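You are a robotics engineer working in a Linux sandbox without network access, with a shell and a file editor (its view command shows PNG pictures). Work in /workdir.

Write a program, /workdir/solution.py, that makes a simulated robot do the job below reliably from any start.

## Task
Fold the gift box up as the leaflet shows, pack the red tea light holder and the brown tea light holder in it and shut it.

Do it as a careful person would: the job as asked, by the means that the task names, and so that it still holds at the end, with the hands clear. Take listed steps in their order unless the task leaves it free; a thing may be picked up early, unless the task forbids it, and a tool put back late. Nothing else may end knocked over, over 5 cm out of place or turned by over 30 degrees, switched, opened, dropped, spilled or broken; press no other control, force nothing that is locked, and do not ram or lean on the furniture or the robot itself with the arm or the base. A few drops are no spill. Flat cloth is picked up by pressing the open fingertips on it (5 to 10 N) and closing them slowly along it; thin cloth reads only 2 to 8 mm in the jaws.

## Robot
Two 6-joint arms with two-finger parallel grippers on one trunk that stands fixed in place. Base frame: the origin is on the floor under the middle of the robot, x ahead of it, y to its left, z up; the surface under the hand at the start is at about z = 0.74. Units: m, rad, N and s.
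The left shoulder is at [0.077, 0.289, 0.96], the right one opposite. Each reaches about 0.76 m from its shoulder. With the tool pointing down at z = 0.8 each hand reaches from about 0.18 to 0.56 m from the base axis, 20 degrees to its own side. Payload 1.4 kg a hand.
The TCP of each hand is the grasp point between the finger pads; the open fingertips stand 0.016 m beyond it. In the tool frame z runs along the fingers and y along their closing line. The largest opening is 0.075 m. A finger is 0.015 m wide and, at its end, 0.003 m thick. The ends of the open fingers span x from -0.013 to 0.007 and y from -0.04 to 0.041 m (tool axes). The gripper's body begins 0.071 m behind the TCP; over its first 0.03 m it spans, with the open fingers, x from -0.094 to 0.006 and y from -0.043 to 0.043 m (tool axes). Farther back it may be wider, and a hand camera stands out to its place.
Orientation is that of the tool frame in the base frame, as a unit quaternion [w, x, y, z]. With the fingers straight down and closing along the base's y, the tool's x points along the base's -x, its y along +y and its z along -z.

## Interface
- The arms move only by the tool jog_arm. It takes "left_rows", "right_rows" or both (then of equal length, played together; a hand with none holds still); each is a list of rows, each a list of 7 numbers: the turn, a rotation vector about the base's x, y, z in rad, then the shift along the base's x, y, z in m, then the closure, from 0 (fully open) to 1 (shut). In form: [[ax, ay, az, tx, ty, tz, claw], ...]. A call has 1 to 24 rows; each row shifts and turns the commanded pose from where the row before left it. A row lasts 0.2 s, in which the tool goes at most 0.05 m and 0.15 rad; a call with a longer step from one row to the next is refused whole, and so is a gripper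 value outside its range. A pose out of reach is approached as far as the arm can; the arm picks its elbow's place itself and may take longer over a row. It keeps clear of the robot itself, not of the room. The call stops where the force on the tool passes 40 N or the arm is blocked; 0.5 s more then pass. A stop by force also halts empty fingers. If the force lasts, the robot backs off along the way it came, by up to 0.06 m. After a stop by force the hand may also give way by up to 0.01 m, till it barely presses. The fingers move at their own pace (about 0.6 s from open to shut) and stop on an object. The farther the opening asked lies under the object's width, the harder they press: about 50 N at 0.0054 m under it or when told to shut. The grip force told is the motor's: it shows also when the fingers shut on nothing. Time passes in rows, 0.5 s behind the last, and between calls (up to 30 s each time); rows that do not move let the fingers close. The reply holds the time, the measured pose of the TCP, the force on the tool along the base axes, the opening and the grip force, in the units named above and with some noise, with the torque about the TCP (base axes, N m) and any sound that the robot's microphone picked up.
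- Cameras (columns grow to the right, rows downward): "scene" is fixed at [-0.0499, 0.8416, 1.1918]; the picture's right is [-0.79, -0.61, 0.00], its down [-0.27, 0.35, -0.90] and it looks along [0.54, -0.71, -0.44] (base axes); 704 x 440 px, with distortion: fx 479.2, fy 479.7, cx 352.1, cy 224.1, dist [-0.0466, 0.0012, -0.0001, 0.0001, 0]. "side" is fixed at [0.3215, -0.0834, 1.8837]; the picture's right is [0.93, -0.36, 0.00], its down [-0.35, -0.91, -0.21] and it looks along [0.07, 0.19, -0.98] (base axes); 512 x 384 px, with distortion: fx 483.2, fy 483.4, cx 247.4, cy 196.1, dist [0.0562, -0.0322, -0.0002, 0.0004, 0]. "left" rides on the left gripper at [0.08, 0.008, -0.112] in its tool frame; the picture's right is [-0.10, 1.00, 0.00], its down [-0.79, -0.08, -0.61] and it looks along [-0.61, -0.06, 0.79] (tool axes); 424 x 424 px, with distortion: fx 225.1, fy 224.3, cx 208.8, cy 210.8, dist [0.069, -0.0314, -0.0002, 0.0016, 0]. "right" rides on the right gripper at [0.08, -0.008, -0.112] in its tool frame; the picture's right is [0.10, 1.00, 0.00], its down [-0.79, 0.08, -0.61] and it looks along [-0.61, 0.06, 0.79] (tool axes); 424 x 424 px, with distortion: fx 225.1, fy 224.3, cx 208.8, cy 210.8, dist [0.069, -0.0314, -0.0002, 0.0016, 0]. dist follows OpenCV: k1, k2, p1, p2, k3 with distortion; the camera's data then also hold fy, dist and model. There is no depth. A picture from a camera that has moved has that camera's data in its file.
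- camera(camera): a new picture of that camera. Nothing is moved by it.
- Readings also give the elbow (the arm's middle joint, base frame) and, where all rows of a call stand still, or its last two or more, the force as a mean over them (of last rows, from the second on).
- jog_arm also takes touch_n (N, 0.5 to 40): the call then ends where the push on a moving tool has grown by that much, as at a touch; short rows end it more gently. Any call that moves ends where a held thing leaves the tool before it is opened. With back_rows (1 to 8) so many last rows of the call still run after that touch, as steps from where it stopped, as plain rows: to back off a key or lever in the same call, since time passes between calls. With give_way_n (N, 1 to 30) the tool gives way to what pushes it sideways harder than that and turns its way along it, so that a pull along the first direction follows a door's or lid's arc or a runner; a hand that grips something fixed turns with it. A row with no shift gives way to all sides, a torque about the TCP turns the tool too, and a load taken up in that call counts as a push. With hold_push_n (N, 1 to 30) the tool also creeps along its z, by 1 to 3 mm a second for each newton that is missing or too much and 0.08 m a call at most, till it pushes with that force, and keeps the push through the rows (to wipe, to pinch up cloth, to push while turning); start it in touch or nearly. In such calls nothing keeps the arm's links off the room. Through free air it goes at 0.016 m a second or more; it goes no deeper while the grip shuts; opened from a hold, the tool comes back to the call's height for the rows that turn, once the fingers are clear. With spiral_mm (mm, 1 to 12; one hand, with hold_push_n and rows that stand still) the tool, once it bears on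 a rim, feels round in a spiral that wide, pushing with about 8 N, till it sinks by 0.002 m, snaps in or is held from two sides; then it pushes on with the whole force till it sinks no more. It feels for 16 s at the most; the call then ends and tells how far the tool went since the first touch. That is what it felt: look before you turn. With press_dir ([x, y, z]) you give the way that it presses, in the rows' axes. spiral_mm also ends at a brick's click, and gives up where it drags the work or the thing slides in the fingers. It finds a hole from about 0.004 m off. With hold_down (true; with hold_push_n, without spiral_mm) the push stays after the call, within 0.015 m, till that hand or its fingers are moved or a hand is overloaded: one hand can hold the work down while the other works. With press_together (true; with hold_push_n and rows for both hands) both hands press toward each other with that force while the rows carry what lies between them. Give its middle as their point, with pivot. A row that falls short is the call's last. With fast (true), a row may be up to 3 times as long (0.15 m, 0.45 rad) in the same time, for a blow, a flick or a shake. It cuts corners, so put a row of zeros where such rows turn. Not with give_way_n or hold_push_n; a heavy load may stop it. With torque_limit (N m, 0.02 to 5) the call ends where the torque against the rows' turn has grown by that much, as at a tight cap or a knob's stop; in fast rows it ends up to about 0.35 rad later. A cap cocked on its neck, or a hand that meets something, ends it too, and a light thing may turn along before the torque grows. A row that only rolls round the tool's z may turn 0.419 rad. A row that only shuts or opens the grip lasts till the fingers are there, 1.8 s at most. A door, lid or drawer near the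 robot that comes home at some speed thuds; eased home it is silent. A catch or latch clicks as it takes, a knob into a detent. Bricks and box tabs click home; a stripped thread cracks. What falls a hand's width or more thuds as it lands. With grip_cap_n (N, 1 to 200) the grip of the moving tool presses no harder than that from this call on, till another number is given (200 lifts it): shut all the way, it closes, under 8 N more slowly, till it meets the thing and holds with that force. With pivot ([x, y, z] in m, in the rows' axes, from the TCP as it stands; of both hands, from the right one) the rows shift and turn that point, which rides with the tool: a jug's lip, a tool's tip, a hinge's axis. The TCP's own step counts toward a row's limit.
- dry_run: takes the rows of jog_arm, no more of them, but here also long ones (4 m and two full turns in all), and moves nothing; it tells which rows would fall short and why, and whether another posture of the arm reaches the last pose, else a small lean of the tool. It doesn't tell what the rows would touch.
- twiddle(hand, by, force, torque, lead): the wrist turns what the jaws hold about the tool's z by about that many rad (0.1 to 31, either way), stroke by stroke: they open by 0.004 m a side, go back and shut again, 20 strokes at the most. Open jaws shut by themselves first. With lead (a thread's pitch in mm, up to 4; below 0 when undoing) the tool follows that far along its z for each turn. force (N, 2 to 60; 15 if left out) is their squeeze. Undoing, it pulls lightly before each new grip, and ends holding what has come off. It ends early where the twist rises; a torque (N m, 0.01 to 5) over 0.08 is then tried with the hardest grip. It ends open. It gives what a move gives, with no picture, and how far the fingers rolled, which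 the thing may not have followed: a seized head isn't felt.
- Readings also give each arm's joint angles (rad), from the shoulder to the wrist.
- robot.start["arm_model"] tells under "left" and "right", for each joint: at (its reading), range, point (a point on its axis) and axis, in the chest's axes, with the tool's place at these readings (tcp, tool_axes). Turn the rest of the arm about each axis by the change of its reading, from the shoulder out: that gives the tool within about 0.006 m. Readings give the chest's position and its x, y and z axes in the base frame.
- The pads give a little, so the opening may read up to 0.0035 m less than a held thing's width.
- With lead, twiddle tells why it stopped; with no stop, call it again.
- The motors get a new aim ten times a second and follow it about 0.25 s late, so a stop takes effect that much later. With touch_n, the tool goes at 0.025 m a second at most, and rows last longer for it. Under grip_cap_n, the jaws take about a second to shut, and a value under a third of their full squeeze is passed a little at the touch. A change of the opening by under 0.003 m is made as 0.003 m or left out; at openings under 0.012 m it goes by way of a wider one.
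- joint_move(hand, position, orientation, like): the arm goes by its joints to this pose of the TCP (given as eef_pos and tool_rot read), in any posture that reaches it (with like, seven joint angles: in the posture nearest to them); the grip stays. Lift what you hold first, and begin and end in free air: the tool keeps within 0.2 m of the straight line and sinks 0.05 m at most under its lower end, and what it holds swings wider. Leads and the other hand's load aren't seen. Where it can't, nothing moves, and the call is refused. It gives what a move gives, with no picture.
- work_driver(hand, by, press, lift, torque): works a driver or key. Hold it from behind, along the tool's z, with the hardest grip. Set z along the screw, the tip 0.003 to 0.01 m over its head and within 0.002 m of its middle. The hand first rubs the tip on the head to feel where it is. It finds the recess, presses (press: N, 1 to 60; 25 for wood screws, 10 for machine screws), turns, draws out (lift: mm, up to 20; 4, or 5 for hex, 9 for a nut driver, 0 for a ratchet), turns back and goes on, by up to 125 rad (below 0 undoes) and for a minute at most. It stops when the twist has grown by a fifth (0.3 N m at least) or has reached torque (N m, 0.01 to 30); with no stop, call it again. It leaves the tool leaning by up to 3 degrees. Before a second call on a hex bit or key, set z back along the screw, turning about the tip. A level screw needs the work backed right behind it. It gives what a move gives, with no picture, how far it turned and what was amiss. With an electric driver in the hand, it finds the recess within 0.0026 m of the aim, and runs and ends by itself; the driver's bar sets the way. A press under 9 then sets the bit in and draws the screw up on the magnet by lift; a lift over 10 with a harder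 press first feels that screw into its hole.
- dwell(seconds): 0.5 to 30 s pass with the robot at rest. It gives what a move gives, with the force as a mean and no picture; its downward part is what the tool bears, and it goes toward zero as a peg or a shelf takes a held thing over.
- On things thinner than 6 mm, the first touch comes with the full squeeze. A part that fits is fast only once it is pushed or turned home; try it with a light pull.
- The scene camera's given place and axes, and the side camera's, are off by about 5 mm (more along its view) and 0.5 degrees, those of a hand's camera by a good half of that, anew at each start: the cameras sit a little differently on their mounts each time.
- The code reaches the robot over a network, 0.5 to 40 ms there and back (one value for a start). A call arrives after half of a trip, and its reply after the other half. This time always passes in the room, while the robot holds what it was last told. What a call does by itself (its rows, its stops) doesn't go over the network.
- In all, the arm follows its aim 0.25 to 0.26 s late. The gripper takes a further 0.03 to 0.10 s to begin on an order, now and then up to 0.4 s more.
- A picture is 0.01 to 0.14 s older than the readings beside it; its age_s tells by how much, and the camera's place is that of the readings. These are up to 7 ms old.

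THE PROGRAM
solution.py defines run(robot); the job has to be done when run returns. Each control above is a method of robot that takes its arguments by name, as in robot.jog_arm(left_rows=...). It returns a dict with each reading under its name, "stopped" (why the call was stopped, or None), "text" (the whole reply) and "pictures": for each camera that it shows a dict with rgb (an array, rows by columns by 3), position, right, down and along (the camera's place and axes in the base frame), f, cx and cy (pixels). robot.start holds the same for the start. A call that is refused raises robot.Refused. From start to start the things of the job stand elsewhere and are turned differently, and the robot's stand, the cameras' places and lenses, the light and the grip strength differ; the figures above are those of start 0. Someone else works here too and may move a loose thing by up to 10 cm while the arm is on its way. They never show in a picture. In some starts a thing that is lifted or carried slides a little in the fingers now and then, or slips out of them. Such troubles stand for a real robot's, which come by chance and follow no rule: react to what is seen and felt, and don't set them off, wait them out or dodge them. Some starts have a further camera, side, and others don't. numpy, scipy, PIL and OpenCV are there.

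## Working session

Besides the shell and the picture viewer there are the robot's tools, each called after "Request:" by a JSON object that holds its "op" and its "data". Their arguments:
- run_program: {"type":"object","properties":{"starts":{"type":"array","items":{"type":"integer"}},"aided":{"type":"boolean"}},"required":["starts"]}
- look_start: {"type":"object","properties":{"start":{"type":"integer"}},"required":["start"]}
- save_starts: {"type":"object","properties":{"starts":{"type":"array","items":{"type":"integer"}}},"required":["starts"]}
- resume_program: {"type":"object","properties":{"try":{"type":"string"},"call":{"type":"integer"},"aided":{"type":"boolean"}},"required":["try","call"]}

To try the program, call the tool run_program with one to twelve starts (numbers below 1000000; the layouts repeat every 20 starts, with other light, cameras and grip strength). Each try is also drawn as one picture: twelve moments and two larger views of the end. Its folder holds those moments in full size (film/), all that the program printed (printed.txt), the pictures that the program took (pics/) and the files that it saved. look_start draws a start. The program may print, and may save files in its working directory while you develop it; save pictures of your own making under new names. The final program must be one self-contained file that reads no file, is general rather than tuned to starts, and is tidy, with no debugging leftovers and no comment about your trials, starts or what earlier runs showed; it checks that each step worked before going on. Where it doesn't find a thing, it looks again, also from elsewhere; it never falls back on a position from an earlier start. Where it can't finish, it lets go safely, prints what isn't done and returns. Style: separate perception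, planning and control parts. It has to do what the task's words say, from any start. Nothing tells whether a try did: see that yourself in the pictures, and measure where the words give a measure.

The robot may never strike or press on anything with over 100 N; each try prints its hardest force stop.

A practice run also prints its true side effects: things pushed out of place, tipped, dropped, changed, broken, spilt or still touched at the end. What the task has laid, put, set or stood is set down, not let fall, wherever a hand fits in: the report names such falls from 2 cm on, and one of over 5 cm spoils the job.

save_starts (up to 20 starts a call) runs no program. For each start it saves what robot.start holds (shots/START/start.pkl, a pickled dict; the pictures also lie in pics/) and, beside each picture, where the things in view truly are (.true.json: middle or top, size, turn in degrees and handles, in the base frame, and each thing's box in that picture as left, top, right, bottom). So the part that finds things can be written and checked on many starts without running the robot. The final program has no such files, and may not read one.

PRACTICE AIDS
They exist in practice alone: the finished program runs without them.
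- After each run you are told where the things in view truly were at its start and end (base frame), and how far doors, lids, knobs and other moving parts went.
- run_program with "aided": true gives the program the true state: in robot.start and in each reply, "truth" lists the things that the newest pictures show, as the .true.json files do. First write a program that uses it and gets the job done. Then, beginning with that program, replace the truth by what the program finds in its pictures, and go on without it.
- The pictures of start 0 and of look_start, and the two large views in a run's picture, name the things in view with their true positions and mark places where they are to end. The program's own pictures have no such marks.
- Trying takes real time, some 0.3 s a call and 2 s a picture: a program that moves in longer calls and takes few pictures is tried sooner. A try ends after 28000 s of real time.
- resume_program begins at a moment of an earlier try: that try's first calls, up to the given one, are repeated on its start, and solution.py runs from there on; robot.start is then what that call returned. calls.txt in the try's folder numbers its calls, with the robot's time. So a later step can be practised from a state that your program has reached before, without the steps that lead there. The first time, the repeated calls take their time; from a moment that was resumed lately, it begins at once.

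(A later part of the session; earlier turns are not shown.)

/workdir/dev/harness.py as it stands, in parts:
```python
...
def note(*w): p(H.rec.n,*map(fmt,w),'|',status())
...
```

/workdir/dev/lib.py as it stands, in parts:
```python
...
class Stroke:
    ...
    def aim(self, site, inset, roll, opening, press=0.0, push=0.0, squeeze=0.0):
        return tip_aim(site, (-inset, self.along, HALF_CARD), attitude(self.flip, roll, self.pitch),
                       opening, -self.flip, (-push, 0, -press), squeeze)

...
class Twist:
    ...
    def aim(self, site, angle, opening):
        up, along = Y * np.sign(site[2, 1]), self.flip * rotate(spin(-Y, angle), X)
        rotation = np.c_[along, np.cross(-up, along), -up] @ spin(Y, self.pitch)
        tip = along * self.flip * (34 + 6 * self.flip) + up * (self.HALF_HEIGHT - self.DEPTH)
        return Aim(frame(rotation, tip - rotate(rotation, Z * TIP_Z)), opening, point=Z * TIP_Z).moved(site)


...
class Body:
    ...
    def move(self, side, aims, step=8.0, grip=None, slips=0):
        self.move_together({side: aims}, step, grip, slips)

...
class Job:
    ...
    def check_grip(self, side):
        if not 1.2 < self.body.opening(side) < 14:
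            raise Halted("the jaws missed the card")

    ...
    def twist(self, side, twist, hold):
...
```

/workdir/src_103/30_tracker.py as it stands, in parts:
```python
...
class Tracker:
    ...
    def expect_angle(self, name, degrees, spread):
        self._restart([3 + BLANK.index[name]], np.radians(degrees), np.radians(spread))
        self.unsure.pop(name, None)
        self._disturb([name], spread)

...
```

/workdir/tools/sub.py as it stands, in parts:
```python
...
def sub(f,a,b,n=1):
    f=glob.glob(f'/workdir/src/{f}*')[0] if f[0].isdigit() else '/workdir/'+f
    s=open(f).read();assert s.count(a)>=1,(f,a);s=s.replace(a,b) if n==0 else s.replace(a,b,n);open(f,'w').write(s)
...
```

```bash
cd /workdir && cat src/60_control.py
```

```text
# ======================================================================================
# Control
# ======================================================================================

class Halted(Exception):
    """The robot stopped a move or could not follow it."""


class Body:
    """Moves the arms to aims and takes pictures, keeping the tracker in step."""

    def __init__(self, robot):
        self.robot, self.reply = robot, robot.start
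        self.arms = {side: Arm(robot.start["arm_model"][side], robot.start["chest position"]) for side in SIDES}
        self.tracker = Tracker(self.arms)
        self.planner = Planner(self.tracker)
        self.command = {side: self.read_pose(side) for side in SIDES}
        self.wanted_opening = {side: OPEN for side in SIDES}
        self.mount_shifts = {side: [] for side in SIDES}
        self.table_colours = {side: [] for side in SIDES}
        self.lenses = {}
        self.holding = {}
        self.clicks = 0

    def read_pose(self, side):
        w, x, y, z = self.reply[side + "_tool_rot"]
        return frame(Rotation.from_quat([x, y, z, w]).as_matrix(), 1000 * np.array(self.reply[side + "_eef_pos"]))

    def reading(self, side):
        """The joint angles as read, less what the links give under the present load."""
        q, aimed = self.arms[side].solve(np.array([self.read_pose(side), self.command[side]]))
        if np.isnan(q).any():
            return np.array(self.reply[side + "_joint angles"])[Arm.JOINTS]
        return q - Arm.FLEX * np.nan_to_num(aimed - q)

    def opening(self, side):
        return 1000 * self.reply[side + "_gripper_width"]

    def pose(self, side):
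        return self.tracker.hand_pose(side, self.reading(side))

    def here(self, side):
        return Aim(self.pose(side), self.wanted_opening[side])

    def force(self, side, point):
        """The force that a point of the tool exerts, judged by how far the joints trail their aim."""
        arm, q = self.arms[side], self.reading(side)
        torque = Arm.STIFFNESS * (arm.solve(self.command[side]) - q) / (1 + Arm.FLEX)
        weight = 1 / np.array([0.4, 0.7, 0.5, 0.06, 0.06, 0.08])
        leverage = arm.leverage(q, place(arm.pose(q), point))
        return np.linalg.lstsq(leverage * weight[:, None], np.nan_to_num(torque) * weight, rcond=None)[0]

    def lag(self, side):
        """How far a hand's point is from where it was last sent."""
        sent = self.holding[side]
        return np.linalg.norm(place(self.pose(side), sent.point) - place(sent.pose, sent.point))

    def _rows(self, paths, step):
        """Rows that take each hand through its aims, in step with the other hand.

        Also gives the commanded poses before and after the rows, and the aim that each row is heading for.
        """
        goals = {side: self.arms[side].pose(self.planner.joints(side, aims)[1]) for side, aims in paths.items()}
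        if np.isnan(list(goals.values())).any():
            raise Halted("an aim is out of reach")
        rows, commands, heading_for = {side: [] for side in paths}, {side: [self.command[side]] for side in paths}, []
        for k in range(len(next(iter(paths.values())))):
            ways = {side: way_between(commands[side][-1], goals[side][k]) for side in paths}
            count = 1 + int(max(max(np.linalg.norm(way[:3]) / 0.14, np.linalg.norm(way[3:]) / step)
                                for way in ways.values()))
            heading_for += [k] * count
            for side, aims in paths.items():
                start, opening = commands[side][-1], aims[k - 1].opening if k else self.wanted_opening[side]
                for share in np.arange(1, count + 1) / count:
                    closure = np.clip(1 - (opening + share * (aims[k].opening - opening)) / OPEN, 0, 1)
                    rows[side].append(np.r_[ways[side] / np.repeat([count, 1000 * count], 3), closure].tolist())
                    commands[side].append(blend(start, goals[side][k], share))
        return rows, commands, heading_for

    def _fall_short(self, last_rows, report):
        """Work out where the commands stand after a row, given by its two ends, was not followed to its end."""
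        short = 1000 * float((re.findall(r"short by ([\d.]+) m", report) or [0])[0])
        for side, (start, end) in last_rows.items():
            self.command[side] = blend(end, start, min(short / (np.linalg.norm(end[:3, 3] - start[:3, 3]) + 0.1), 1))

    def move_together(self, paths, step=8.0, grip=None, slips=0):
        """Take hands through their aims, by at most `step` a row, with the grip limited to `grip` newtons.

        Card that folds between the jaws feels like a thing slipping out; so many `slips` are passed over.
        """
        rows, commands, heading_for = self._rows(paths, step)
        options = {} if grip is None else {"grip_cap_n": grip}
        for first in range(0, len(heading_for), 24):
            batch = {side + "_rows": rows[side][first:first + 24] for side in rows}
            self.reply = self.robot.jog_arm(**batch, **options)
            self.clicks += self.reply.get("heard", "").count("click")
            trouble = self.reply["stopped"] or next((v for k, v in self.reply.items() if "reach" in k), "")
            row = min(first + int((re.findall(r"row (\d+)", trouble) or [24])[0]), len(heading_for)) - 1
            for side in paths:
                self.command[side], self.wanted_opening[side] = commands[side][row + 1], OPEN * (1 - rows[side][row][6])
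            if self.reply["stopped"]:
                self.command = {side: self.read_pose(side) for side in SIDES}
            elif trouble:
                self._fall_short({side: commands[side][row:row + 2] for side in paths}, trouble)
            if slips and "left the tool" in trouble:
                note("slip", row)
                for side in set(self.holding) - set(paths):
                    self.move(side, [self.holding[side]])
                return self.move_together({side: aims[heading_for[row]:] for side, aims in paths.items()},
                                          step, grip, slips - 1)
            if trouble:
                raise Halted(trouble)
        self.holding.update({side: aims[-1] for side, aims in paths.items()})

    def move(self, side, aims, step=8.0, grip=None, slips=0):
        self.move_together({side: aims}, step, grip, slips)

    def servo(self, aims, limit, step=6.0, grip=None):
        """Go to an aim with each hand, leading it by what it now trails, up to about `limit` newtons."""
        paths = {}
        for side, aim in aims.items():
            arm, reading = self.arms[side], self.reading(side)
            most = limit * np.linalg.norm(arm.leverage(reading, place(arm.pose(reading), aim.point)), axis=1)
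            lead = np.clip(arm.solve(self.command[side]) - reading, -most / Arm.STIFFNESS, most / Arm.STIFFNESS)
            pose = self.tracker.hand_pose(side, self.tracker.joints_for(side, aim.pose)[1] + lead)
            paths[side] = [Aim(pose, aim.opening, point=aim.point)]
        self.move_together(paths, step, grip, slips=5)

    def glide(self, side, aims, step=20.0):
        """Move through free air; the next move then starts from where the hand has truly come to rest."""
        try:
            self.move(side, aims, step)
        except Halted:
            self.planner.missed[side].append(aims[-1].pose)
            raise
        self.command[side] = self.read_pose(side)
        del self.holding[side]

    def settle(self, side, aim, step=20.0):
        """Go through free air to an aim and correct what the joints' friction leaves."""
        for _ in range(3):
            self.glide(side, [aim], step)
            if np.linalg.norm(place(self.pose(side), aim.point) - place(aim.pose, aim.point)) < 2.0:
                break

    def way_out(self, side, usual):
        """The direction in which to free a hand: the usual one, or towards its shoulder if the arm is stretched."""
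        if self.reading(side)[2] > Arm.STRETCHED + 0.1:
            return usual
        return unit((self.arms[side].points[0] - self.pose(side)[:3, 3]) * (1, 1, 0))

    def rise(self, side, aside=0.0, height=75.0):
        """Lift a hand until its fingertips are that high above the table, first going so far to free it."""
        here = self.here(side).moved(frame(origin=self.way_out(side, X) * aside))
        lowest = carry(here.pose, fingertip(np.array([-1, 1]), self.opening(side)))[:, 2].min()
        if aside or lowest < TABLE + height - 8:
            self.glide(side, [here.raised(4)] * (aside > 0) + [here.raised(max(TABLE + height - lowest, 4))])

    def _route(self, side, aim):
        second, arm = other(side), self.arms[other(side)]
        joints = np.array([self.reading(second), arm.solve(self.command[second])])
        spheres = arm.spheres(np.where(np.isnan(joints), joints[0], joints), self.opening(second))
        opening = max(aim.opening, self.opening(side))
        return self.planner.route(side, self.reading(side), aim, opening, spheres.reshape(-1, 3))

    def travel(self, side, aim, make_way=True):
        """Go through free air to an aim, if need be after sending the other arm out of the way."""
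        for attempt in range(3):
            try:
                self.rise(side, 15 * attempt)
                route, room = self._route(side, aim)
                if make_way and (room < 0.6 or attempt):
                    self.park(other(side))
                    route, room = self._route(side, aim)
                if room > 0:
                    return self.glide(side, route, 45.0)
            except Halted:
                pass
        raise Halted("no free way")

    def wait(self, seconds):
        for part in np.diff(np.r_[0:seconds:30, seconds]):
            self.reply = self.robot.dwell(seconds=float(part))

    def place_view(self, view):
        """Give a view the best pose now known for it."""
        if self.mount_shifts[view.side]:
            view.mount = frame(origin=np.median(self.mount_shifts[view.side], 0)) @ view.given_mount
        view.pose = self.tracker.camera_pose(view)

    def view(self, side):
        """A new picture from a hand's camera."""
        picture, second = self.robot.camera(camera=side)["pictures"][side], other(side)
        view = HandView(picture, side, self.reading(side), self.read_pose(side))
        shifts, colours = self.mount_shifts[side], self.table_colours[side]
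        if self.opening(side) > OPEN - 0.5 and len(shifts) < 7 and self.pose(side)[2, 3] > TABLE + 50:
            shifts += [shift for shift in [mount_shift(view)] if shift is not None]
        self.place_view(view)
        view.hide_own_hand(self.opening(side))
        if side not in self.lenses:
            self.lenses[side] = deepcopy(view)
        true = self.reading(second) + self.tracker.state[Tracker.OFFSETS[second]]
        view.hide_spheres(self.arms[second].spheres(true, self.opening(second)), SPHERE_RADII)
        if len(colours) < 5:
            colours.append(view.table_colour())
        view.classify(np.median(colours, 0))
        return view

    def view_of(self, target, sides=SIDES, **where):
        """A picture of a point of the table from above."""
        options = self.planner.rate_card_room(viewing_options(np.array(target, float), **where), spare=2)
        plan = self.planner.choose(options, sides=sides)
        if plan.side is None:
            raise Halted("no place to look from")
        self.travel(plan.side, plan.work.aims[0])
        return self.view(plan.side)

    def park(self, side):
        way = 1 if side == "left" else -1
        aim = tip_aim(np.eye(4), (235, way * 520, 925), spin(Z, way * 55 + 90) @ attitude(1), OPEN)
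        if np.linalg.norm(aim.pose[:3, 3] - self.pose(side)[:3, 3]) > 30:
            self.travel(side, aim, make_way=False)

    def back_out(self, side):
        """Move a hand a little way up and back, by plain steps that need no plan."""
        step = 0.005 * (Z + self.way_out(side, -self.read_pose(side)[:3, 2]))
        row = [0.0, 0.0, 0.0, *step, 1 - self.wanted_opening[side] / OPEN]
        self.reply = self.robot.jog_arm(**{side + "_rows": [row] * 3})
        self.command[side] = self.read_pose(side)

    def let_go(self, side):
        """Ease a hand off whatever it touches or holds and lift it clear."""
        for attempt in range(5):
            try:
                ease = 12 * (self.opening(side) > 1)
                loose = Aim(self.pose(side), min(max(self.opening(side) + ease, self.wanted_opening[side]), OPEN))
                self.glide(side, [loose] * 4 + [loose.backed(ease)] * (attempt == 0), 8)
                self.rise(side, 10 * attempt)
                return self.glide(side, [Aim(self.pose(side), OPEN)] * 3)
            except Halted:
                self.back_out(side)
```

```bash
cd /workdir && sed -n 1,400p src/70_job.py
```

```text
# ======================================================================================
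# The job
# ======================================================================================

def rest_angle(reached, held):
    """Where a crease comes to rest after having been bent to an angle and held there for a while."""
    return reached - (10 + 0.4 * reached) * (0.76 + 0.26 * np.exp(-held / 15))


# Angles, each with its spread, at which panels stand when the box is in a certain state.
FRONT_CREASED = {"front wall": (13, 3), "wall top": (65, 3), "inner wall": (6, 3)}
FRONT_LOCKED = {"front wall": (89, 1.5), "wall top": (88, 1.5), "inner wall": (91, 1.5), "near side": (89, 2),
                "far side": (89, 2), "near front ear": (88, 3), "far front ear": (88, 3)}
FRONT_SPRUNG = {"front wall": (52, 5), "wall top": (54, 3), "inner wall": (55, 8)}
BACK_RAISED = {"back wall": (43, 3), "lid": (6, 3)}
LID_BENT = {"back wall": (0, 1.5), "lid": (33, 4)}
FLAP_INSIDE = {"lid": (83, 5), "flap": (90, 3)}
FLAP_OUTSIDE = {"lid": (85, 3), "flap": (35, 7)}
LID_SHUT = {"back wall": (88, 2), "lid": (91, 3), "flap": (89, 2)}
LID_AJAR = {"back wall": (87, 2), "lid": (79, 3), "flap": (89, 4)}
LID_SPRUNG = [{"back wall": (wall, 3), "lid": (lid, 7), "flap": (50, 14)}
              for wall, lid in ((43, 6), (45, 18), (47, 28), (43, 42), (50, 44), (52, 52), (55, 59))]


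class Job:
    """The steps of the job, each repeated until the cameras bear it out."""

    def __init__(self, robot):
        self.body = Body(robot)
        self.tracker, self.planner, self.room = self.body.tracker, self.body.planner, self.body.planner.room
        self.holders = {}
        self.eyes = []
        self.guesses = [{}]
        self.rolled = self.lowered = False

    # ---- keeping track ---------------------------------------------------------------

    def survey(self):
        """Find the blank, the holders and all else on the table, and learn the arms' reading errors."""
        body, tracker, views = self.body, self.tracker, []
        for side, way in (("right", -1), ("left", 1)):
            for x, y in ((250, 60), (480, 60), (480, 340), (250, 420), (380, 540)):
                with suppress(Halted):
                    views.append(body.view_of((x, way * y, TABLE), [side]))
        for view in views:
            body.place_view(view)
        if not tracker.discover(views):
            raise Unfinished("the blank was not found")
        for view in views:
            body.place_view(view)
        seen = [holder for view in views for holder in find_holders(view, np.array([400, -50, TABLE]), 400)]
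        for holder in sorted(seen, key=lambda holder: holder.clarity):
            self.holders[holder.colour] = holder
        self.room.survey(views, tracker.panel_poses(), list(self.holders.values()))
        note("survey", *map(len, body.mount_shifts.values()), self.room.front, *[holder.foot for holder in self.holders.values()])

    def glance(self, side):
        """Bring the estimate up to date from a hand's camera; tells whether the box was recognised."""
        return self.tracker.observe(self.body.view(side))

    def look(self, side):
        """As glance, but halts unless the box is seen about where it was."""
        before, view = self.tracker.box, self.body.view(side)
        if not self.tracker.observe(view) and overlap(view, self.tracker.panel_poses()) < 0.92:
            raise Halted("the box was not recognised")
        if np.linalg.norm(self.tracker.box[:3, 3] - before[:3, 3]) > 20:
            raise Halted("the box has moved")

    def find_box(self):
        """Search for the box from above, from one place after another, and see which guess at its state holds."""
        tracker = self.tracker
        tracker.loosen(40, 12, [name for name in BLANK.names[1:] if tracker.angle(name) > 5], 3)
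        for shift in ((0, 0, 0), (60, -60, 0), (-60, 60, 0), (60, 90, 0), (-60, -90, 0)):
            with suppress(Halted):
                view = self.body.view_of(tracker.box[:3, 3] + shift, distances=(380, 430, 330))
                if tracker.observe_either(view, self.guesses, search=130):
                    self.guesses, self.eyes = [{}], []
                    return
            tracker.loosen(0, 0, BLANK.names[1:], 4)
        raise Unfinished("the box was lost from sight")

    def inspect(self, *names):
        """Look at some panels from a place that suits them."""
        body = self.body
        plan = inspection_plan(self.planner, names, body.lenses, {side: body.pose(side) for side in SIDES}, self.eyes)
        if plan.side is None:
            raise Halted("no place to look from")
        body.park(other(plan.side))
        body.travel(plan.side, plan.work.aims[0])
        self.eyes.append(place(plan.work.aims[0].pose, CAMERA))
        if not self.glance(plan.side):
            self.find_box()

    def review(self, *names):
        """Look at panels that have just been moved, from other places too if their angles stay in doubt."""
        self.eyes = []
        for _ in range(3):
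            self.inspect(*names)
            if self.tracker.doubt(names[0]) < 3:
                break

    def measure(self, name):
        """Look at a panel from further places until the views together leave no doubt about its angle."""
        for _ in range(3):
            if name in self.tracker.unsure:
                self.inspect(name)
        return self.tracker.angle(name)

    def persist(self, done, attempt, tries):
        """Repeat an attempt until it is done, starting afresh after any hitch."""
        self.planner.missed = {side: [] for side in SIDES}
        for left in range(tries, -1, -1):
            try:
                if done():
                    return
                if left:
                    attempt()
            except Halted as hitch:
                note("HITCH", hitch)
                for side in SIDES:
                    self.body.let_go(side)
                self.find_box()
        raise Unfinished(f"{tries} attempts have failed")

    def check_grip(self, side):
        if not 1.2 < self.body.opening(side) < 14:
            raise Halted("the jaws missed the card")

    # ---- making room -----------------------------------------------------------------

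    def site(self, name):
        return BLANK.crease_frame(self.tracker.panel_poses(), name)

    def slide(self, motion, plan):
        """Take the box by a wall and slide it over the table."""
        body, tracker, side, pinch = self.body, self.tracker, plan.side, plan.work.choice
        goal = motion @ tracker.box
        note("slide", side, pinch, goal[:2, 3], np.degrees(np.arctan2(goal[1, 0], goal[0, 0])), plan.merit)
        body.park(other(side))
        body.travel(side, plan.work.aims[0])
        self.look(side)
        body.settle(side, pinch.aim(tracker, 34).raised(35))
        body.settle(side, pinch.aim(tracker, 34), 8)
        held, motion = pinch.aim(tracker, 0), goal @ inverse(tracker.box)
        free = pinch.aim(tracker, 34).moved(motion)
        body.move(side, [held] * 6, grip=30)
        self.check_grip(side)
        aims = [held.raised(2).moved(part) for part in part_way(tracker.box, motion, np.linspace(0, 1, 9))]
        tracker.expect_box(goal, 6, 4)
        body.move(side, aims, 14)
        body.glide(side, [free, free, free, free.raised(60)], 12)
        self.review("floor")

    def clear_way(self, ways, to_beat):
        """Carry holders aside if a step would then have more room; tells whether one was in the way."""
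        planner, cleared = self.planner, False
        self.room.furnish([])
        roomy = planner.choose(*ways()).merit > max(to_beat, 0.5)
        move = (np.eye(4),) if roomy else relocation(planner, *ways(), to_beat)
        for holder in self.loose_holders() if move else ():
            if distances_from_box(self.tracker, [holder.foot], move[0])[0] < 50:
                self.room.furnish(self.others(holder.colour))
                spots = [(foot, max(110 - apart, 0) / 200 + np.linalg.norm(foot - holder.foot) / 1500)
                         for foot, apart in table_spots(planner, move[0])]
                plan = carry_plan(planner, holder.foot, sorted(spots, key=lambda spot: spot[1])[:40])
                if plan.side:
                    self.carry_holder(holder.colour, plan)
                    self.find_holder(holder.colour)
                    cleared = True
        self.room.furnish(self.loose_holders())
        return cleared

    def arrange(self, ways, ample=0.5):
        """Plan a step, after making more room for it if need be: by sliding the box, or by moving holders."""
        plan = self.planner.choose(*ways())
        for _ in range(4):
            if plan.merit >= ample:
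                break
            move = relocation(self.planner, *ways(), max(plan.merit + 0.15, -1))
            best = move[1].merit if move else plan.merit
            if best >= ample or not self.clear_way(ways, max(best + 0.2, -1)):
                if not move:
                    break
                self.slide(*move)
            plan = self.planner.choose(*ways())
        if plan.side is None:
            raise Unfinished("the arms have no room")
        note("plan", plan.side, plan.merit, plan.work.choice, plan.help and (plan.help.choice or place(inverse(self.tracker.box) @ plan.help.aims[1].pose, Z * TIP_Z)))
        return plan

    def pin(self, side, option):
        """Press the blank onto the table with one hand's shut fingers."""
        body, before = self.body, self.tracker.box
        body.travel(side, option.aims[0])
        self.look(side)
        aim = option.aims[1].moved(self.tracker.box @ inverse(before))
        body.settle(side, aim.raised(10))
        body.move(side, [replace(aim, force=-3 * Z)], 5)
        body.move(side, [aim], 9)

    def take_up(self, plan):
        """Pin the blank down with the helping hand and bring the working one into place."""
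        self.pin(other(plan.side), plan.help)
        self.body.travel(plan.side, plan.work.aims[0], make_way=False)
        self.look(plan.side)

    def unpin(self, side):
        self.body.glide(side, [self.body.here(side).raised(25)], 12)

    # ---- folding with one hand -------------------------------------------------------

    def bend(self, name):
        return self.tracker.angle(name) + self.tracker.angle("inner wall") * (name == "wall top")

    def stroke(self, side, name, stroke, goal, hold):
        """Swing a panel towards an angle with one hand and let it go again; tells how far it went, if it did."""
        body, tracker, site, start = self.body, self.tracker, self.site(name), self.bend(name)
        inset, roll, angle, held = stroke.inset(start), stroke.first_roll(start), start, 0
        steep, press = start > stroke.STEEP, stroke.press
        touch = stroke.aim(site, inset, roll, OPEN, 3)
        try:
            body.glide(side, [stroke.aim(site, inset - 10, roll, OPEN).raised(h) for h in (60, 15)])
            body.settle(side, touch.raised(10))
            body.move(side, [touch], 5)
            body.move(side, [stroke.aim(site, inset, roll, OPEN, press)], 9)
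            body.move(side, [stroke.aim(site, inset, roll, stroke.gap(inset, roll, start), press, 2,
                                        0 if steep else 6)], grip=16 if steep else stroke.grip)
            inset = -place(inverse(site) @ body.pose(side), fingertip(-stroke.flip, body.opening(side)))[0]
            note("grip", inset, body.opening(side))
            aims = []
            for roll, angle in stroke.course(inset, start, goal):
                aims.append(stroke.aim(site, inset, roll, stroke.gap(inset, roll, angle), press,
                                       *((3, 1) if steep else (4, 6))))
            body.move(side, aims, 12, slips=2)
            note("top", angle, aims[-1].opening)
            held = hold if angle > goal - 1 or name == "wall top" else 12
            body.wait(held)
            body.move(side, [stroke.aim(site, inset, roll * 0.7, min(body.opening(side) + 25, OPEN), 12),
                             stroke.aim(site, inset, 0, OPEN, 8)], 12)
            body.glide(side, [stroke.aim(site, inset, 0, OPEN).raised(45)], 15)
            halted = False
        except Halted:
            body.let_go(side)
            halted = True
        tracker.expect_angle(name, max(rest_angle(angle, held), start) - start + tracker.angle(name), 10)
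        ears_shoved = angle > 110 and "side" in name
        tracker.loosen(4 + 8 * halted, 1.5 + 2 * halted, moving_with(name)[1:], 14 if ears_shoved else 1.5)
        self.review(name)
        return None if halted else angle

    def fold_up(self, name, low, goal, hold=25, step=7):
        """Crease a panel, by bending it towards a goal, until it rests at `low` degrees or more."""
        body, plan, setbacks, press = self.body, Plan(), [], 20

        def attempt():
            nonlocal goal, low, plan, press
            if plan.merit < 0.5 or not self.planner.still_fits(plan, name):
                plan = self.arrange(lambda: (stroke_options(self.planner, name, setbacks, press), None))
            body.park(other(plan.side))
            body.travel(plan.side, plan.work.choice.key_aims(self.site(name))[0])
            self.look(plan.side)
            start = self.bend(name)
            bending = (goal, hold) if start > 48 or goal < 60 else (min(goal, 125), 3)
            reached = self.stroke(plan.side, name, plan.work.choice, *bending)
            if reached and reached > goal - 1:
                goal += np.clip((low + 2 - self.bend(name)) / 0.7, 0, step)
                low -= 0.7 * (start > low - 6)
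            elif self.bend(name) < start + (0.5 if reached else 5):
                setbacks.append(plan.work.choice)
                plan, press = Plan(), 20 if reached else max(press - 2, 16)

        def done():
            if self.bend(name) >= low - 4:
                self.measure(name)
            return self.bend(name) >= low

        self.persist(done, attempt, 28)

    def press_top(self):
        """Press the wall top flat for a while, so that it comes to rest lower."""
        body, spots = self.body, [(x, -140, abs(x) / 500) for x in (-40, 0, 40)]
        plan = self.arrange(lambda: (pin_options(self.planner, spots, 23, touched=moving_with("wall top")), None))
        body.park(other(plan.side))
        self.pin(plan.side, plan.work)
        note("flat")
        body.wait(25)
        self.unpin(plan.side)
        self.tracker.loosen(1, 0.5, ["wall top"], 8)
        self.review("wall top")

    def open_gap(self):
        """Bend the wall top enough for a finger to get under the inner wall, yet so that the ears pass over it."""
        self.fold_up("wall top", 9.5, 41, 20, 2)
        with suppress(Unfinished):
            self.persist(lambda: self.bend("wall top") < 18, self.press_top, 1)

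    # ---- folding with both hands -----------------------------------------------------

    def twist(self, side, twist, hold):
        body, tracker = self.body, self.tracker
        site, start = twist.site(tracker, twist.name), tracker.angle(twist.name)
        rest = rest_angle(twist.limit, hold)
        body.settle(side, twist.aim(site, start, 34).raised(25))
        body.settle(side, twist.aim(site, start, 34), 8)
        body.move(side, [twist.aim(site, start, 0)] * 7, grip=15)
        note("grip")
        self.check_grip(side)
        turning = [twist.aim(site, angle, 0) for angle in np.linspace(start, twist.limit, 16)]
        tracker.expect_angle(twist.name, start + 10, 25)
        body.move(side, turning[:6], 12)
        note("begun")
        self.check_grip(side)
        tracker.expect_angle(twist.name, (start + rest) / 2, 25)
        body.move(side, turning[6:], 12)
        note("turned", twist.limit)
        body.wait(hold)
        body.move(side, [twist.aim(site, angle, 0) for angle in np.linspace(twist.limit, rest, 6)[1:]], 12)
        tracker.expect_angle(twist.name, rest, 8)
        tracker.loosen(1, 0.5, [BLANK.panels[twist.name].parent], 2)
        free = twist.aim(site, rest, 26)
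        body.glide(side, [free, free, free, free.raised(50)], 12)

    def fold_ear(self, name):
        """Crease an ear until it rests almost square; a back ear that stood out would block the back wall."""
        tracker = self.tracker
        goal, low, hold = (148, 83, 25) if "back" in name else (140, 78, 15)
        wanted = rest_angle(goal, hold)
        spots = [(x, y, abs(y) / 1200) for x in (-50, 0, 50) for y in (-105, -45, 45, 105, 180)]

        def attempt():
            nonlocal goal
            plan = self.arrange(lambda: (twist_options(self.planner, name, goal), pin_options(self.planner, spots, 9)))
            twist = plan.work.choice
            self.take_up(plan)
            self.twist(plan.side, twist, hold * (twist.limit == goal))
            self.unpin(other(plan.side))
            self.review(name)
            if twist.limit == goal:
                goal += np.clip((wanted - tracker.angle(name)) / 0.7, 0, 12)

        def done():
            return self.measure(name) >= low

        self.persist(done, attempt, 6)

    def crease_top(self, side, fold):
        """Lift the front wall by the inner wall, clamp that together with the wall top and turn both over."""
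        body, tracker, site = self.body, self.tracker, self.site("front wall")
        wall, bend = tracker.angle("front wall"), self.bend("wall top")
        clear, touching = fold.approach(site, wall, bend)
        body.settle(side, clear.backed(30))
        body.settle(side, clear, 8)
        note("start")
        for _ in range(2):
            body.servo({side: touching}, 4, 5)
        note("under")
        tracker.expect_angle("front wall", 22, 8)
        tracker.loosen(3, 1, ["wall top", "inner wall"], 6)
        for angle in np.linspace(wall, 55 if wall < 10 else fold.PINCH, 6)[1:]:
            body.servo({side: fold.lifting(site, angle, bend + 10)}, 11, 5)
        note("lifted")
        body.wait(8)
        roll = fold.clamping_roll(bend)
        for depth in (-36, -22, -8, 2, 2, 2):
            body.servo({side: fold.clamping(site, fold.PINCH, roll, 24, depth)}, 6)
            note("in", depth)
        body.move(side, [fold.clamping(site, fold.PINCH, roll, 0)] * 7, grip=50)
        note("clamped")
        self.check_grip(side)
        self.unpin(other(side))
        body.park(other(side))
        self.guesses = [FRONT_CREASED, {}]
        tracker.loosen(6, 2, ["wall top"], 20)
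        body.move(side, fold.creasing(site, bend), 12, slips=2)
        note("turned")
        body.wait(30)
        free = fold.clamping(site, 20, 0, 30, -2)
        body.move(side, [fold.clamping(site, 20, 0, 0, -2)], 12)
        note("back")
        body.glide(side, [free, free, free, free.backed(70)], 12)

    def roll_over(self, side, fold):
        """Hold the front wall up and fold the inner wall down behind the ears until its tabs click home."""
        body, tracker = self.body, self.tracker
        site, start = self.site("front wall"), tracker.angle("front wall")
        first = fold.raising(site, start, back_off=10)
        body.settle(side, first.backed(45))
        body.settle(side, first, 8)
        note("start")
        tracker.expect_angle("front wall", 45, 15)
        tracker.loosen(3, 1, ["wall top", "inner wall"], 8)
        for angle in [*np.linspace(start, 93, 7)[1:], 93]:
            body.servo({side: fold.raising(site, angle)}, 10, 4)
            note("raised", angle)
        for aim in fold.folding(site):
            body.servo({side: aim}, 11, 4, grip=12)
            note("fold")
        if place(inverse(site) @ body.pose(side), fingertip(fold.flip, body.opening(side)))[2] > 35:
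```

```bash
cd /workdir && sed -n 400,750p src/70_job.py
```

```text
        if place(inverse(site) @ body.pose(side), fingertip(fold.flip, body.opening(side)))[2] > 35:
            raise Halted("the jaws have not come down over the front wall")
        for roll in (6, 6, 8, 8, 8):
            body.move(side, [fold.squeezing(site, 0, 0, 2)] * 8, grip=60, slips=3)
            middle = place(inverse(site) @ body.pose(side), fingertip(0, 0.0))[0]
            note("squeezed")
            body.move(side, [fold.squeezing(site, part * roll, 0, 12) for part in (0, 0.5, 0.5, 1, 1, 1)], slips=3)
            note("rocked")
            body.move(side, [fold.squeezing(site, roll, 16, 2 + roll)] * 4, slips=3)
            note("eased", body.clicks)
            if body.clicks >= 2:
                break
        free = fold.aim(site, (11, 8), 0, 30)
        body.glide(side, [free, free, free.raised(70)], 12)
        if tracker.observe_either(body.view(side), self.guesses, search=0) and self.front_stands():
            top = fold.pressing(site, middle, 0)
            body.settle(side, top.raised(10))
            with suppress(Halted):
                body.move(side, [fold.pressing(site, middle, press) for press in (3, 10, 16, 22, 26, 26, 26, 26, 0)], 6)
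            note("pressed", body.clicks)
            body.glide(side, [top.raised(30)], 12)

    def make_front(self):
        """Do the next pass on the front wall while the other hand pins the floor."""
        tracker, planner = self.tracker, self.planner
        wall, bend = tracker.angle("front wall"), self.bend("wall top")
        ready = self.rolled or bend >= RollOver.READY
        spots = [(x, y, y / 400) for x in (-35, 0, 35) for y in (20, 40, 58)]
        plan = self.arrange(lambda: (roll_over_options(planner, wall) if ready else crease_options(planner, wall, bend),
                                     pin_options(planner, spots, 20)))
        self.take_up(plan)
        tracker.loosen(0, 0, ["near front ear", "far front ear", "near side", "far side"], 3)
        if ready:
            self.rolled, self.guesses = True, [FRONT_LOCKED, FRONT_SPRUNG]
            self.roll_over(plan.side, plan.work.choice)
            self.unpin(other(plan.side))
        else:
            self.crease_top(plan.side, plan.work.choice)
        self.find_box()

    def front_stands(self):
        return self.bend("wall top") > 165 and self.tracker.angle("front wall") > 80

    def front_locked(self):
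        return self.body.clicks and self.front_stands()

    def elevation(self):
        return self.tracker.angle("back wall") + self.tracker.angle("lid")

    def back_raised(self):
        return self.tracker.angle("back wall") > 25 and self.elevation() > 38

    def lift_lid(self, side, swing):
        body, tracker, start, rest = self.body, self.tracker, self.elevation(), 14
        body.settle(side, swing.lifting(tracker, start, 26).backed(32))
        body.settle(side, swing.lifting(tracker, start, 26), 8)
        body.move(side, [swing.lifting(tracker, start, 0)] * 6, grip=30)
        self.check_grip(side)
        up, down = ([swing.lifting(tracker, a, 0) for a in np.linspace(*ends)]
                    for ends in ((start, swing.LIFT, 8), (swing.LIFT, rest, 5)))
        free = swing.lifting(tracker, rest, 45)
        tracker.expect_angle("back wall", rest, 5)
        tracker.expect_angle("lid", 0, 3)
        body.move(side, up, 12)
        body.wait(4)
        note("lifted")
        body.move(side, down, 12)
        body.glide(side, [free, free, free, Aim(free.backed(50).pose, OPEN)], 12)
        self.look(side)

    def push_lid_up(self, side, swing):
        body, tracker = self.body, self.tracker
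        aims = swing.pushing(self.site("back wall"), self.elevation())
        body.glide(side, [aims[0].raised(75)])
        body.settle(side, aims[0], 12)
        self.guesses = [BACK_RAISED, LID_BENT, {}]
        tracker.loosen(2, 1, ["back wall"], 15)
        body.move(side, aims[1:], 10)
        note("pushed")
        body.wait(12)
        back = rotate(tracker.box[:3, :3], Y)
        body.glide(side, [aims[-1].moved(frame(origin=back * 175 - Z * 15)),
                          aims[-1].moved(frame(origin=back * 200 + Z * 50))], 14)

    def raise_back(self):
        tracker, planner = self.tracker, self.planner
        for name in ("near back ear", "far back ear"):
            self.fold_ear(name)
        spots = [(x, y, abs(y + 20) / 300) for x in (-35, 0, 35) for y in (-35, -22, -10)]
        plan = self.arrange(lambda: (swing_options(planner), planner.rate_card_room(
            pin_options(planner, spots, 20, (0, 11, 22, 34)), poses=posed(tracker, back_wall=90, lid=14))), 0.3)
        self.take_up(plan)
        if self.elevation() < 9:
            self.lift_lid(plan.side, plan.work.choice)
        if self.elevation() >= 9:
            self.push_lid_up(plan.side, plan.work.choice)
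        self.unpin(other(plan.side))
        self.find_box()

    # ---- packing ---------------------------------------------------------------------

    def in_box(self, holder):
        x, y, _ = place(inverse(self.tracker.box), holder.foot)
        return abs(x) < 60 and abs(y) < 55

    def spot_holder(self, colour, view, reach):
        """Bring a holder's place up to date from a view; tells whether it is seen there."""
        near = self.holders[colour].foot if colour in self.holders else np.array([400, -100, TABLE])
        seen = [holder for holder in find_holders(view, near, reach) if holder.colour == colour]
        if seen:
            self.holders[colour] = min(seen, key=lambda holder: np.linalg.norm(holder.foot - near))
        return bool(seen)

    def find_holder(self, colour):
        """Look for a holder where it last was, then all over the table."""
        last = [self.holders[colour].foot] if colour in self.holders else []
        for target in last + [self.tracker.box[:3, 3]] + list(product((270, 500), (-150, -350, 100, 350), [TABLE])):
            with suppress(Halted):
                if self.spot_holder(colour, self.body.view_of(target, distances=(330, 380, 430)), 400):
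                    return
        raise Unfinished(f"the {colour} tea light holder was not found")

    def others(self, colour):
        return [holder for holder in self.holders.values() if holder.colour != colour]

    def loose_holders(self):
        return [holder for holder in self.holders.values() if not self.in_box(holder)]

    def carry_holder(self, colour, plan):
        """Pick a holder up and set it down as planned."""
        body, side, pick, put = self.body, plan.side, plan.work.choice, plan.help.choice
        note("carry", side, plan.merit, pick, put)
        body.park(other(side))
        box = self.tracker.box
        if self.in_box(Holder(colour, put.foot, 0)):
            body.travel(side, put.above(OPEN))
            self.look(side)
            put.foot = place(self.tracker.box @ inverse(box), put.foot)
        body.travel(side, pick.above(OPEN))
        for height, leeway in ((pick.HOVER, 30), (35, 10)):
            body.settle(side, pick.above(OPEN, height))
            if not self.spot_holder(colour, body.view(side), 110) and height == pick.HOVER:
                return
            note("holder", self.holders[colour].foot - pick.foot)
            if np.linalg.norm(self.holders[colour].foot - pick.foot) > leeway:
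                return body.glide(side, [pick.above(OPEN)])
            pick.foot = self.holders[colour].foot
        body.settle(side, pick.above(OPEN, 25))
        body.move(side, [pick.aim(OPEN, 3)], 6)
        note("down")
        body.move(side, [pick.aim(40, 1)] * 6, grip=30)
        note("gripped")
        if not 2 * HOLDER_RADIUS - 6 < body.opening(side) < 2 * HOLDER_RADIUS + 3:
            return body.let_go(side)
        body.glide(side, [pick.above(40)], 15)
        body.travel(side, put.above(40), make_way=False)
        body.settle(side, put.above(40, 60))
        body.settle(side, put.above(40, 12), 12)
        body.move(side, [put.aim(40, 4)], 5)
        note("set")
        self.holders[colour].foot = put.foot
        body.glide(side, [put.aim(put.LOOSE, 2)] * 3 + [put.above(put.LOOSE)], 12)

    def packing_plan(self, colour):
        """How to take a holder into the box, or else to a place from which that is easier."""
        planner, foot = self.planner, self.holders[colour].foot
        inside = box_spots(self.tracker, self.others(colour))
        plan = carry_plan(planner, foot, inside)
        if plan.merit >= 0.3:
            return plan
        onward = [(spot, 1 - carry_plan(planner, spot, inside[::3]).merit) for spot, _ in table_spots(planner)[:40:4]]
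        relay = carry_plan(planner, foot, [spot for spot in onward if spot[1] < 1])
        return relay if relay.merit > plan.merit + 0.1 else plan

    def pack(self, colour):
        def attempt():
            for slack, enough in ((0, -0.3), (5, -0.3), (10, -np.inf)):
                self.room.furnish(self.others(colour), slack)
                plan = self.packing_plan(colour)
                if plan.merit > enough:
                    return self.carry_holder(colour, plan)
            raise Unfinished(f"the {colour} tea light holder is out of reach")

        def done():
            self.find_holder(colour)
            self.room.furnish(self.loose_holders())
            return self.in_box(self.holders[colour])

        self.persist(done, attempt, 7)

    # ---- shutting --------------------------------------------------------------------

    def gape(self):
        return 180 - self.elevation()

    def flap_caught(self):
        """Whether the flap's tip has come down on or behind the front wall."""
        return self.gape() < 19 and self.tracker.angle("flap") > 70

    def lower_lid(self, plan, level):
        """Swing the lid down until it gapes by no more than `level`."""
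        body, tracker = self.body, self.tracker
        rear, front, straddle, tuck = plan.side, other(plan.side), plan.work.choice, plan.help.choice
        body.park(rear)
        body.travel(front, plan.help.aims[0])
        self.look(front)
        site = self.site("back wall")
        body.settle(front, tuck.stop(site, 0, 10), 10)
        body.move(front, [tuck.stop(site)])
        body.travel(rear, straddle.behind(site, tracker), make_way=False)
        self.look(rear)
        site = self.site("back wall")
        course = straddle.course(site, tracker)
        tracker.expect_angle("back wall", 60, 10)
        tracker.expect_angle("lid", 50, 15)
        for aim in course:
            body.move_together({front: [tuck.stop(site, 2)], rear: [aim]}, 10)
            both("gape")
            if body.lag(rear) > 35:
                raise Halted("the lid does not come down")
        body.wait(8)
        backing = straddle.on_lid(site, level, 2, 0.0)
        body.move(rear, [replace(backing, opening=backing.opening - 6)] * 3)
        both("backed")
        body.glide(front, [body.here(front).backed(25), tuck.clear(site)], 12)
        tracker.expect_angle("back wall", 88, 2)
        tracker.expect_angle("lid", 91 - level, 5)
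        tracker.loosen(4, 1.5, ["flap"], 2)
        self.glance(front)

    def trim_gape(self, plan):
        """Raise or lower the hand on the lid until the flap stands just above the front wall."""
        body, tracker, rear = self.body, self.tracker, plan.side
        for _ in range(3):
            if abs(self.gape() - Tuck.GAPE) < 2.5:
                return
            lift = np.clip(Tuck.GAPE - self.gape(), -10, 10)
            body.move(rear, [body.holding[rear].moved(frame(origin=Z * lift))] * 2)
            both("trimmed", lift)
            tracker.expect_angle("lid", tracker.angle("lid") - lift, 3)
            tracker.loosen(1, 0.3, ["back wall"], 1)
            self.glance(other(rear))
        if abs(self.gape() - Tuck.GAPE) > 7:
            raise Halted("the lid does not follow the hand")

    def tuck_flap(self, plan, angle):
        """Push the flap in to an angle, then draw the finger back slowly so that the lid sinks after it."""
        body, tracker, rear, front, tuck = self.body, self.tracker, plan.side, other(plan.side), plan.help.choice
        site, gape = self.site("back wall"), self.gape()
        hold, level = replace(body.here(rear), point=plan.work.aims[-1].point), max(gape - 1, 16)
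        body.glide(front, [tuck.clear(site)], 12)
        body.settle(front, tuck.on_flap(site, level + 1, 60, 0, 6), 8)
        for bend in (70, 85, 100, angle, angle):
            body.servo({rear: hold, front: tuck.on_flap(site, level, bend)}, 6)
            both("push", gape, bend)
        for share, back_off in [*product((0.3, 0.6, 0.9), [0]), *product([1], (0, 0, 2.5, 5, 7.5, 10, 13))]:
            body.servo({rear: hold.raised(-share * (gape - 6)),
                        front: tuck.on_flap(site, level - share * (level - 16), angle - 5 * share, 0, back_off)}, 11)
            both("down", share, back_off)
        body.glide(front, [body.here(front).backed(12), tuck.clear(site)], 8)
        tracker.loosen(4, 1.5, ["back wall"], 2)
        tracker.expect_angles(FLAP_INSIDE)
        self.glance(front)

    def press_lid(self, plan):
        """Press the lid home, unless its flap lies outside the box and would be flattened."""
        body, rear, front, tuck = self.body, plan.side, other(plan.side), plan.help.choice
        site = self.site("back wall")
        body.glide(front, [tuck.on_lid(site, 65)], 12)
        if self.gape() > 1:
            self.tracker.observe_either(body.view(front), [FLAP_INSIDE, FLAP_OUTSIDE], search=0)
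            if self.tracker.angle("flap") < 60:
                raise Halted("the flap has slid down outside the front wall")
        body.glide(front, [tuck.on_lid(site, 30)], 12)
        for height in (15, 5, 1, 1):
            body.servo({front: tuck.on_lid(site, height)}, 10)
            both("press", height)
        free = Aim(body.pose(rear), OPEN)
        body.glide(rear, [free, free, free.raised(70)])
        body.wait(15)
        both("held")
        body.glide(front, [body.here(front).raised(50)], 12)

    def shut(self):
        plan = self.arrange(lambda: (straddle_options(self.planner), tuck_options(self.planner)))
        self.lowered, self.guesses = True, [{}, LID_AJAR, *LID_SPRUNG]
        self.lower_lid(plan, min(self.gape(), Tuck.GAPE))
        if not self.flap_caught():
            self.trim_gape(plan)
        for angle in (112, 116, 120):
            self.tuck_flap(plan, angle)
            if self.gape() < 10:
                break
        self.press_lid(plan)

    def lid_shut(self):
        """Look whether the lid lies flat on the box; while a holder shows from above, it certainly does not."""
        if not self.lowered:
            return False
        for side in SIDES:
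            self.body.park(side)
        middle = self.tracker.box[:3, 3]
        covered = not find_holders(self.body.view_of(middle, distances=(330, 380, 430)), middle, 90)
        self.guesses = LID_SPRUNG + [LID_SHUT, LID_AJAR] * covered
        self.find_box()
        self.tracker.loosen(0, 0, ["lid"], 5)
        self.measure("lid")
        return covered and self.gape() < 6

    def steps(self):
        """The whole job: for each step what it achieves, and the action."""
        planner, persist = self.planner, self.persist
        yield "find the blank", self.survey
        for name in sorted(("near side", "far side"), key=lambda n: -planner.choose(stroke_options(planner, n)).merit):
            yield f"fold the {name} up", partial(self.fold_up, name, 84, 148, 60)
        yield "lift the inner wall's edge off the table", self.open_gap
        for name in ("near front ear", "far front ear", "near back ear", "far back ear"):
            yield f"fold the {name} in", partial(self.fold_ear, name)
        yield "fold the front wall up and lock it", partial(persist, self.front_locked, self.make_front, 7)
        for name in ("far wing", "near wing"):
            yield f"fold the {name} in", partial(self.fold_up, name, 91, 157)
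        yield "fold the flap in", partial(self.fold_up, "flap", 58, 114, 5)
        yield "raise the back wall", partial(persist, self.back_raised, self.raise_back, 4)
        for colour in ("red", "brown"):
            yield f"pack the {colour} tea light holder", partial(self.pack, colour)
        yield "shut the lid", partial(persist, self.lid_shut, self.shut, 6)

    def withdraw(self):
        """Take both hands clear of everything."""
        for side in SIDES:
            self.body.let_go(side)
            with suppress(Halted):
                self.body.park(side)


def run(robot):
    job = Job(robot)
    steps = job.steps()
    for what, action in steps:
        try:
            action()
        except Exception as reason:     # whatever has gone wrong, the hands still have to let go
            print(f"Could not {what}: {reason}.")
            print("Also not done:", ", ".join(what for what, _ in steps) or "nothing")
            break
    else:
        print("The box is folded, packed and shut.")
    job.withdraw()
```

```bash
cd /workdir && grep -n -B8 -A3 "HALT.*left the tool" runs/112_start145/out.txt | cut -c1-220 | head -60; grep -n -B6 -A3 "HALT.*left the tool" runs/112_start146/out.txt | cut -c1-220 | head -40
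```

```text
193-511 fold | r [  2.7 -79.7  40.5] F[2 5 1] f7 w60 g2 | F91 L85 T63 LF98 I7 R84 RF98 LB88 RB88
194-512 fold | r [  3.7 -78.6  40. ] F[ 2  5 -1] f7 w50 g1 | F91 L84 T63 LF99 I7 R84 RF98 LB88 RB88
195-513 fold | r [  4.  -79.1  36.4] F[ 0  4 -3] f6 w44 g1 | F91 L84 T65 LF99 I14 R84 RF99 LB88 RB88
196-514 fold | r [  3.9 -79.5  39.2] F[-1  3 -5] f10 w41 g0 | F91 L86 T68 LF98 I27 R86 RF98 LB88 RB88
197-515 fold | r [  2.4 -80.2  28. ] F[-1  3 -6] f7 w35 g5 | F91 L90 T98 LF93 I28 R90 RF93 LB88 RB88
198-516 slip 1 | r [ -0.  -82.2  28.1] F[0 0 0] f1 w29 g5 | F91 L90 T98 LF92 I37 R90 RF92 LB88 RB88
199-518 fold | r [  0.8 -81.5  27.9] F[-2  3 -7] f10 w29 g4 | F90 L90 T98 LF90 I37 R90 RF90 LB88 RB88
200-519 slip 2 | r [ -2.9 -85.3  15.4] F[0 0 0] f1 w27 g4 | F90 L90 T98 LF90 I54 R90 RF90 LB88 RB88
201:520 HALT stopped in row 1 (right hand): the held thing left the tool; the commanded pose is now the measured one | l [-0.7 58.3  4.1] F[0 0 0] f1 w0 g17 | F90 L90 T98 LF90 I54 R90 RF90 LB88 RB88
202:520 HALT stopped in row 1 (right hand): the held thing left the tool; the commanded pose is now the measured one | l [-0.7 58.3  4.1] F[0 0 0] f1 w0 g17 | F90 L90 T98 LF90 I54 R90 RF90 LB88 RB88
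203-520 HITCH stopped in row 1 (right hand): the held thing left the tool; the commanded pose is now the measured one | l [-0.7 58.3  4.1] F[0 0 0] f1 w0 g17 | F90 L90 T98 LF90 I54 R90 RF90 LB88 RB88
204-529   look l q0.59/0.95 j[ 0 23 -2] I=91(30) RF=103~(86?) err [ -3 -14   1]
205-529   look l q0.87/0.98 j[ 0  4 -1] F=57~(52?) I=78~(30) err [-4  5  0]
208-583 fold | r [  2.1 -79.8  37.6] F[2 5 0] f6 w48 g1 | L85 LB88 F91 LF101 R84 RB88 T64 I6 RF99
209-584 fold | r [  2.  -79.3  37.7] F[ 1  5 -2] f8 w45 g1 | L85 LB88 F91 LF100 R84 RB88 T65 I11 RF99
210-585 fold | r [  2.6 -79.2  37.6] F[ 1  4 -5] f16 w42 g1 | L88 LB88 F91 LF99 R88 RB88 T80 I13 RF99
211-586 fold | r [  2.1 -79.8  33.4] F[ 0  3 -6] f12 w37 g2 | L90 LB88 F91 LF93 R90 RB88 T98 I15 RF93
212-587 fold | r [  2.3 -78.9  33.1] F[-1  3 -9] f12 w31 g6 | L90 LB88 F91 LF92 R90 RB88 T99 I23 RF92
213-588 slip 4 | r [ -0.2 -82.6  21. ] F[0 0 0] f2 w28 g4 | L90 LB88 F90 LF91 R90 RB88 T98 I47 RF91
214:589 HALT stopped in row 3 (right hand): the held thing left the tool; the commanded pose is now the measured one | l [ 0.9 59.1  4.6] F[0 0 0] f1 w0 g10 | L90 LB88 F90 LF90 R90 RB88 T98 I47 RF90
215:589 HALT stopped in row 3 (right hand): the held thing left the tool; the commanded pose is now the measured one | l [ 0.9 59.1  4.6] F[0 0 0] f1 w0 g10 | L90 LB88 F90 LF90 R90 RB88 T98 I47 RF90
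216-589 HITCH stopped in row 3 (right hand): the held thing left the tool; the commanded pose is now the measured one | l [ 0.9 59.1  4.6] F[0 0 0] f1 w0 g10 | L90 LB88 F90 LF90 R90 RB88 T98 I47 RF90
217-598   look l q0.64/0.96 j[-1 15 -1] F=90(52) T=88(69) I=91(25) err [ -2 -24   0]
218-598   look l q0.86/0.99 j[-1 -7 -1] F=57~(52) T=54(69) I=79~(25) R=86(90) RF=80(88) err [-2 -3  0]
```

```bash
cd /workdir && grep -n -A14 "def loosen\|def expect_angle(" src/30_tracker.py | head -60; cat tools/build.py
```

```text
329:    def expect_angle(self, name, degrees, spread):
330-        self._restart([3 + BLANK.index[name]], np.radians(degrees), np.radians(spread))
331-        self.unsure.pop(name, None)
332-        self._disturb([name], spread)
333-
334-    def expect_angles(self, guess):
335-        for name, (degrees, spread) in guess.items():
336-            self.expect_angle(name, degrees, spread)
337-
338-    def expect_box(self, pose, millimetres, degrees):
339-        self._restart([0, 1, 2], (*pose[:2, 3], np.arctan2(pose[1, 0], pose[0, 0])),
340-                      (millimetres, millimetres, np.radians(degrees)))
341-
342-    def _widen(self, millimetres, degrees, names=(), spread=0.0):
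343-        indices = [0, 1, 2] + [3 + BLANK.index[name] for name in names]
--
351:    def loosen(self, millimetres, degrees, names=(), spread=0.0):
352-        """Allow for the box having shifted, and the named panels having turned."""
353-        self._widen(millimetres, degrees, names, spread)
354-        self._disturb(names, spread)
355-
356-    def hand_pose(self, side, reading):
357-        """Where a hand truly is at these joint readings."""
358-        return self.correction[side] @ self.arms[side].pose(reading + self.state[self.OFFSETS[side]])
359-
360-    def joints_for(self, side, pose):
361-        """The true joint angles and the readings at which a hand stands at this pose."""
362-        q = self.arms[side].solve(inverse(self.correction[side]) @ pose)
363-        return q, q - self.state[self.OFFSETS[side]]
364-
365-    def camera_pose(self, view):
"""build.py [final]: concatenates src/*.py -> dev/lib.py ; with 'final' also -> solution.py without the dev notes"""
import glob,sys,ast
s=''.join(open(f).read() for f in sorted(glob.glob('/workdir/src/*.py')))
open('/workdir/dev/lib.py','w').write(s)
if len(sys.argv)>1 and sys.argv[1]=='final':
    drop=set()
    for n in ast.walk(ast.parse(s)):
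        if isinstance(n,ast.Expr) and isinstance(n.value,ast.Call) and getattr(n.value.func,'id','') in('note','both'):
            drop|=set(range(n.lineno-1,n.end_lineno))
    f=''.join(l for i,l in enumerate(s.splitlines(True)) if i not in drop).replace('except Halted as hitch:','except Halted:')
    ast.parse(f);open('/workdir/solution.py','w').write(f);print(len(f.splitlines()),'lines')
```

```bash
cd /workdir && grep -n -A14 "def _disturb" src/30_tracker.py; cp -r src src_112; PYTHONPATH=tools python3 - <<'E'
from sub import *
sub('60',"self.move(side, [self.holding[side]])","self.move(side, [self.holding[side]], slips=slips - 1)")
sub('70',"""        note("grip")
        self.check_grip(side)
        turning = [twist.aim(site, angle, 0) for angle in np.linspace(start, twist.limit, 16)]
        tracker.expect_angle(twist.name, start + 10, 25)
""","""        note("grip")
        tracker.expect_angle(twist.name, start, 25)
        self.check_grip(side)
        turning = [twist.aim(site, angle, 0) for angle in np.linspace(start, twist.limit, 16)]
        tracker.expect_angle(twist.name, start + 10, 25)
""")
E
python3 tools/build.py final && awk 'length>120' solution.py | wc -l; grep -n "note(\|both(" solution.py; python3 -m pyflakes solution.py 2>&1 | head
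```

```text
347:    def _disturb(self, names, spread):
348-        self.recent = []
349-        self.unsure.update({name: (self.angle(name), spread) for name in names if spread >= 4})
350-
351-    def loosen(self, millimetres, degrees, names=(), spread=0.0):
352-        """Allow for the box having shifted, and the named panels having turned."""
353-        self._widen(millimetres, degrees, names, spread)
354-        self._disturb(names, spread)
355-
356-    def hand_pose(self, side, reading):
357-        """Where a hand truly is at these joint readings."""
358-        return self.correction[side] @ self.arms[side].pose(reading + self.state[self.OFFSETS[side]])
359-
360-    def joints_for(self, side, pose):
361-        """The true joint angles and the readings at which a hand stands at this pose."""
2733 lines
0
python3.13: No module named pyflakes
```

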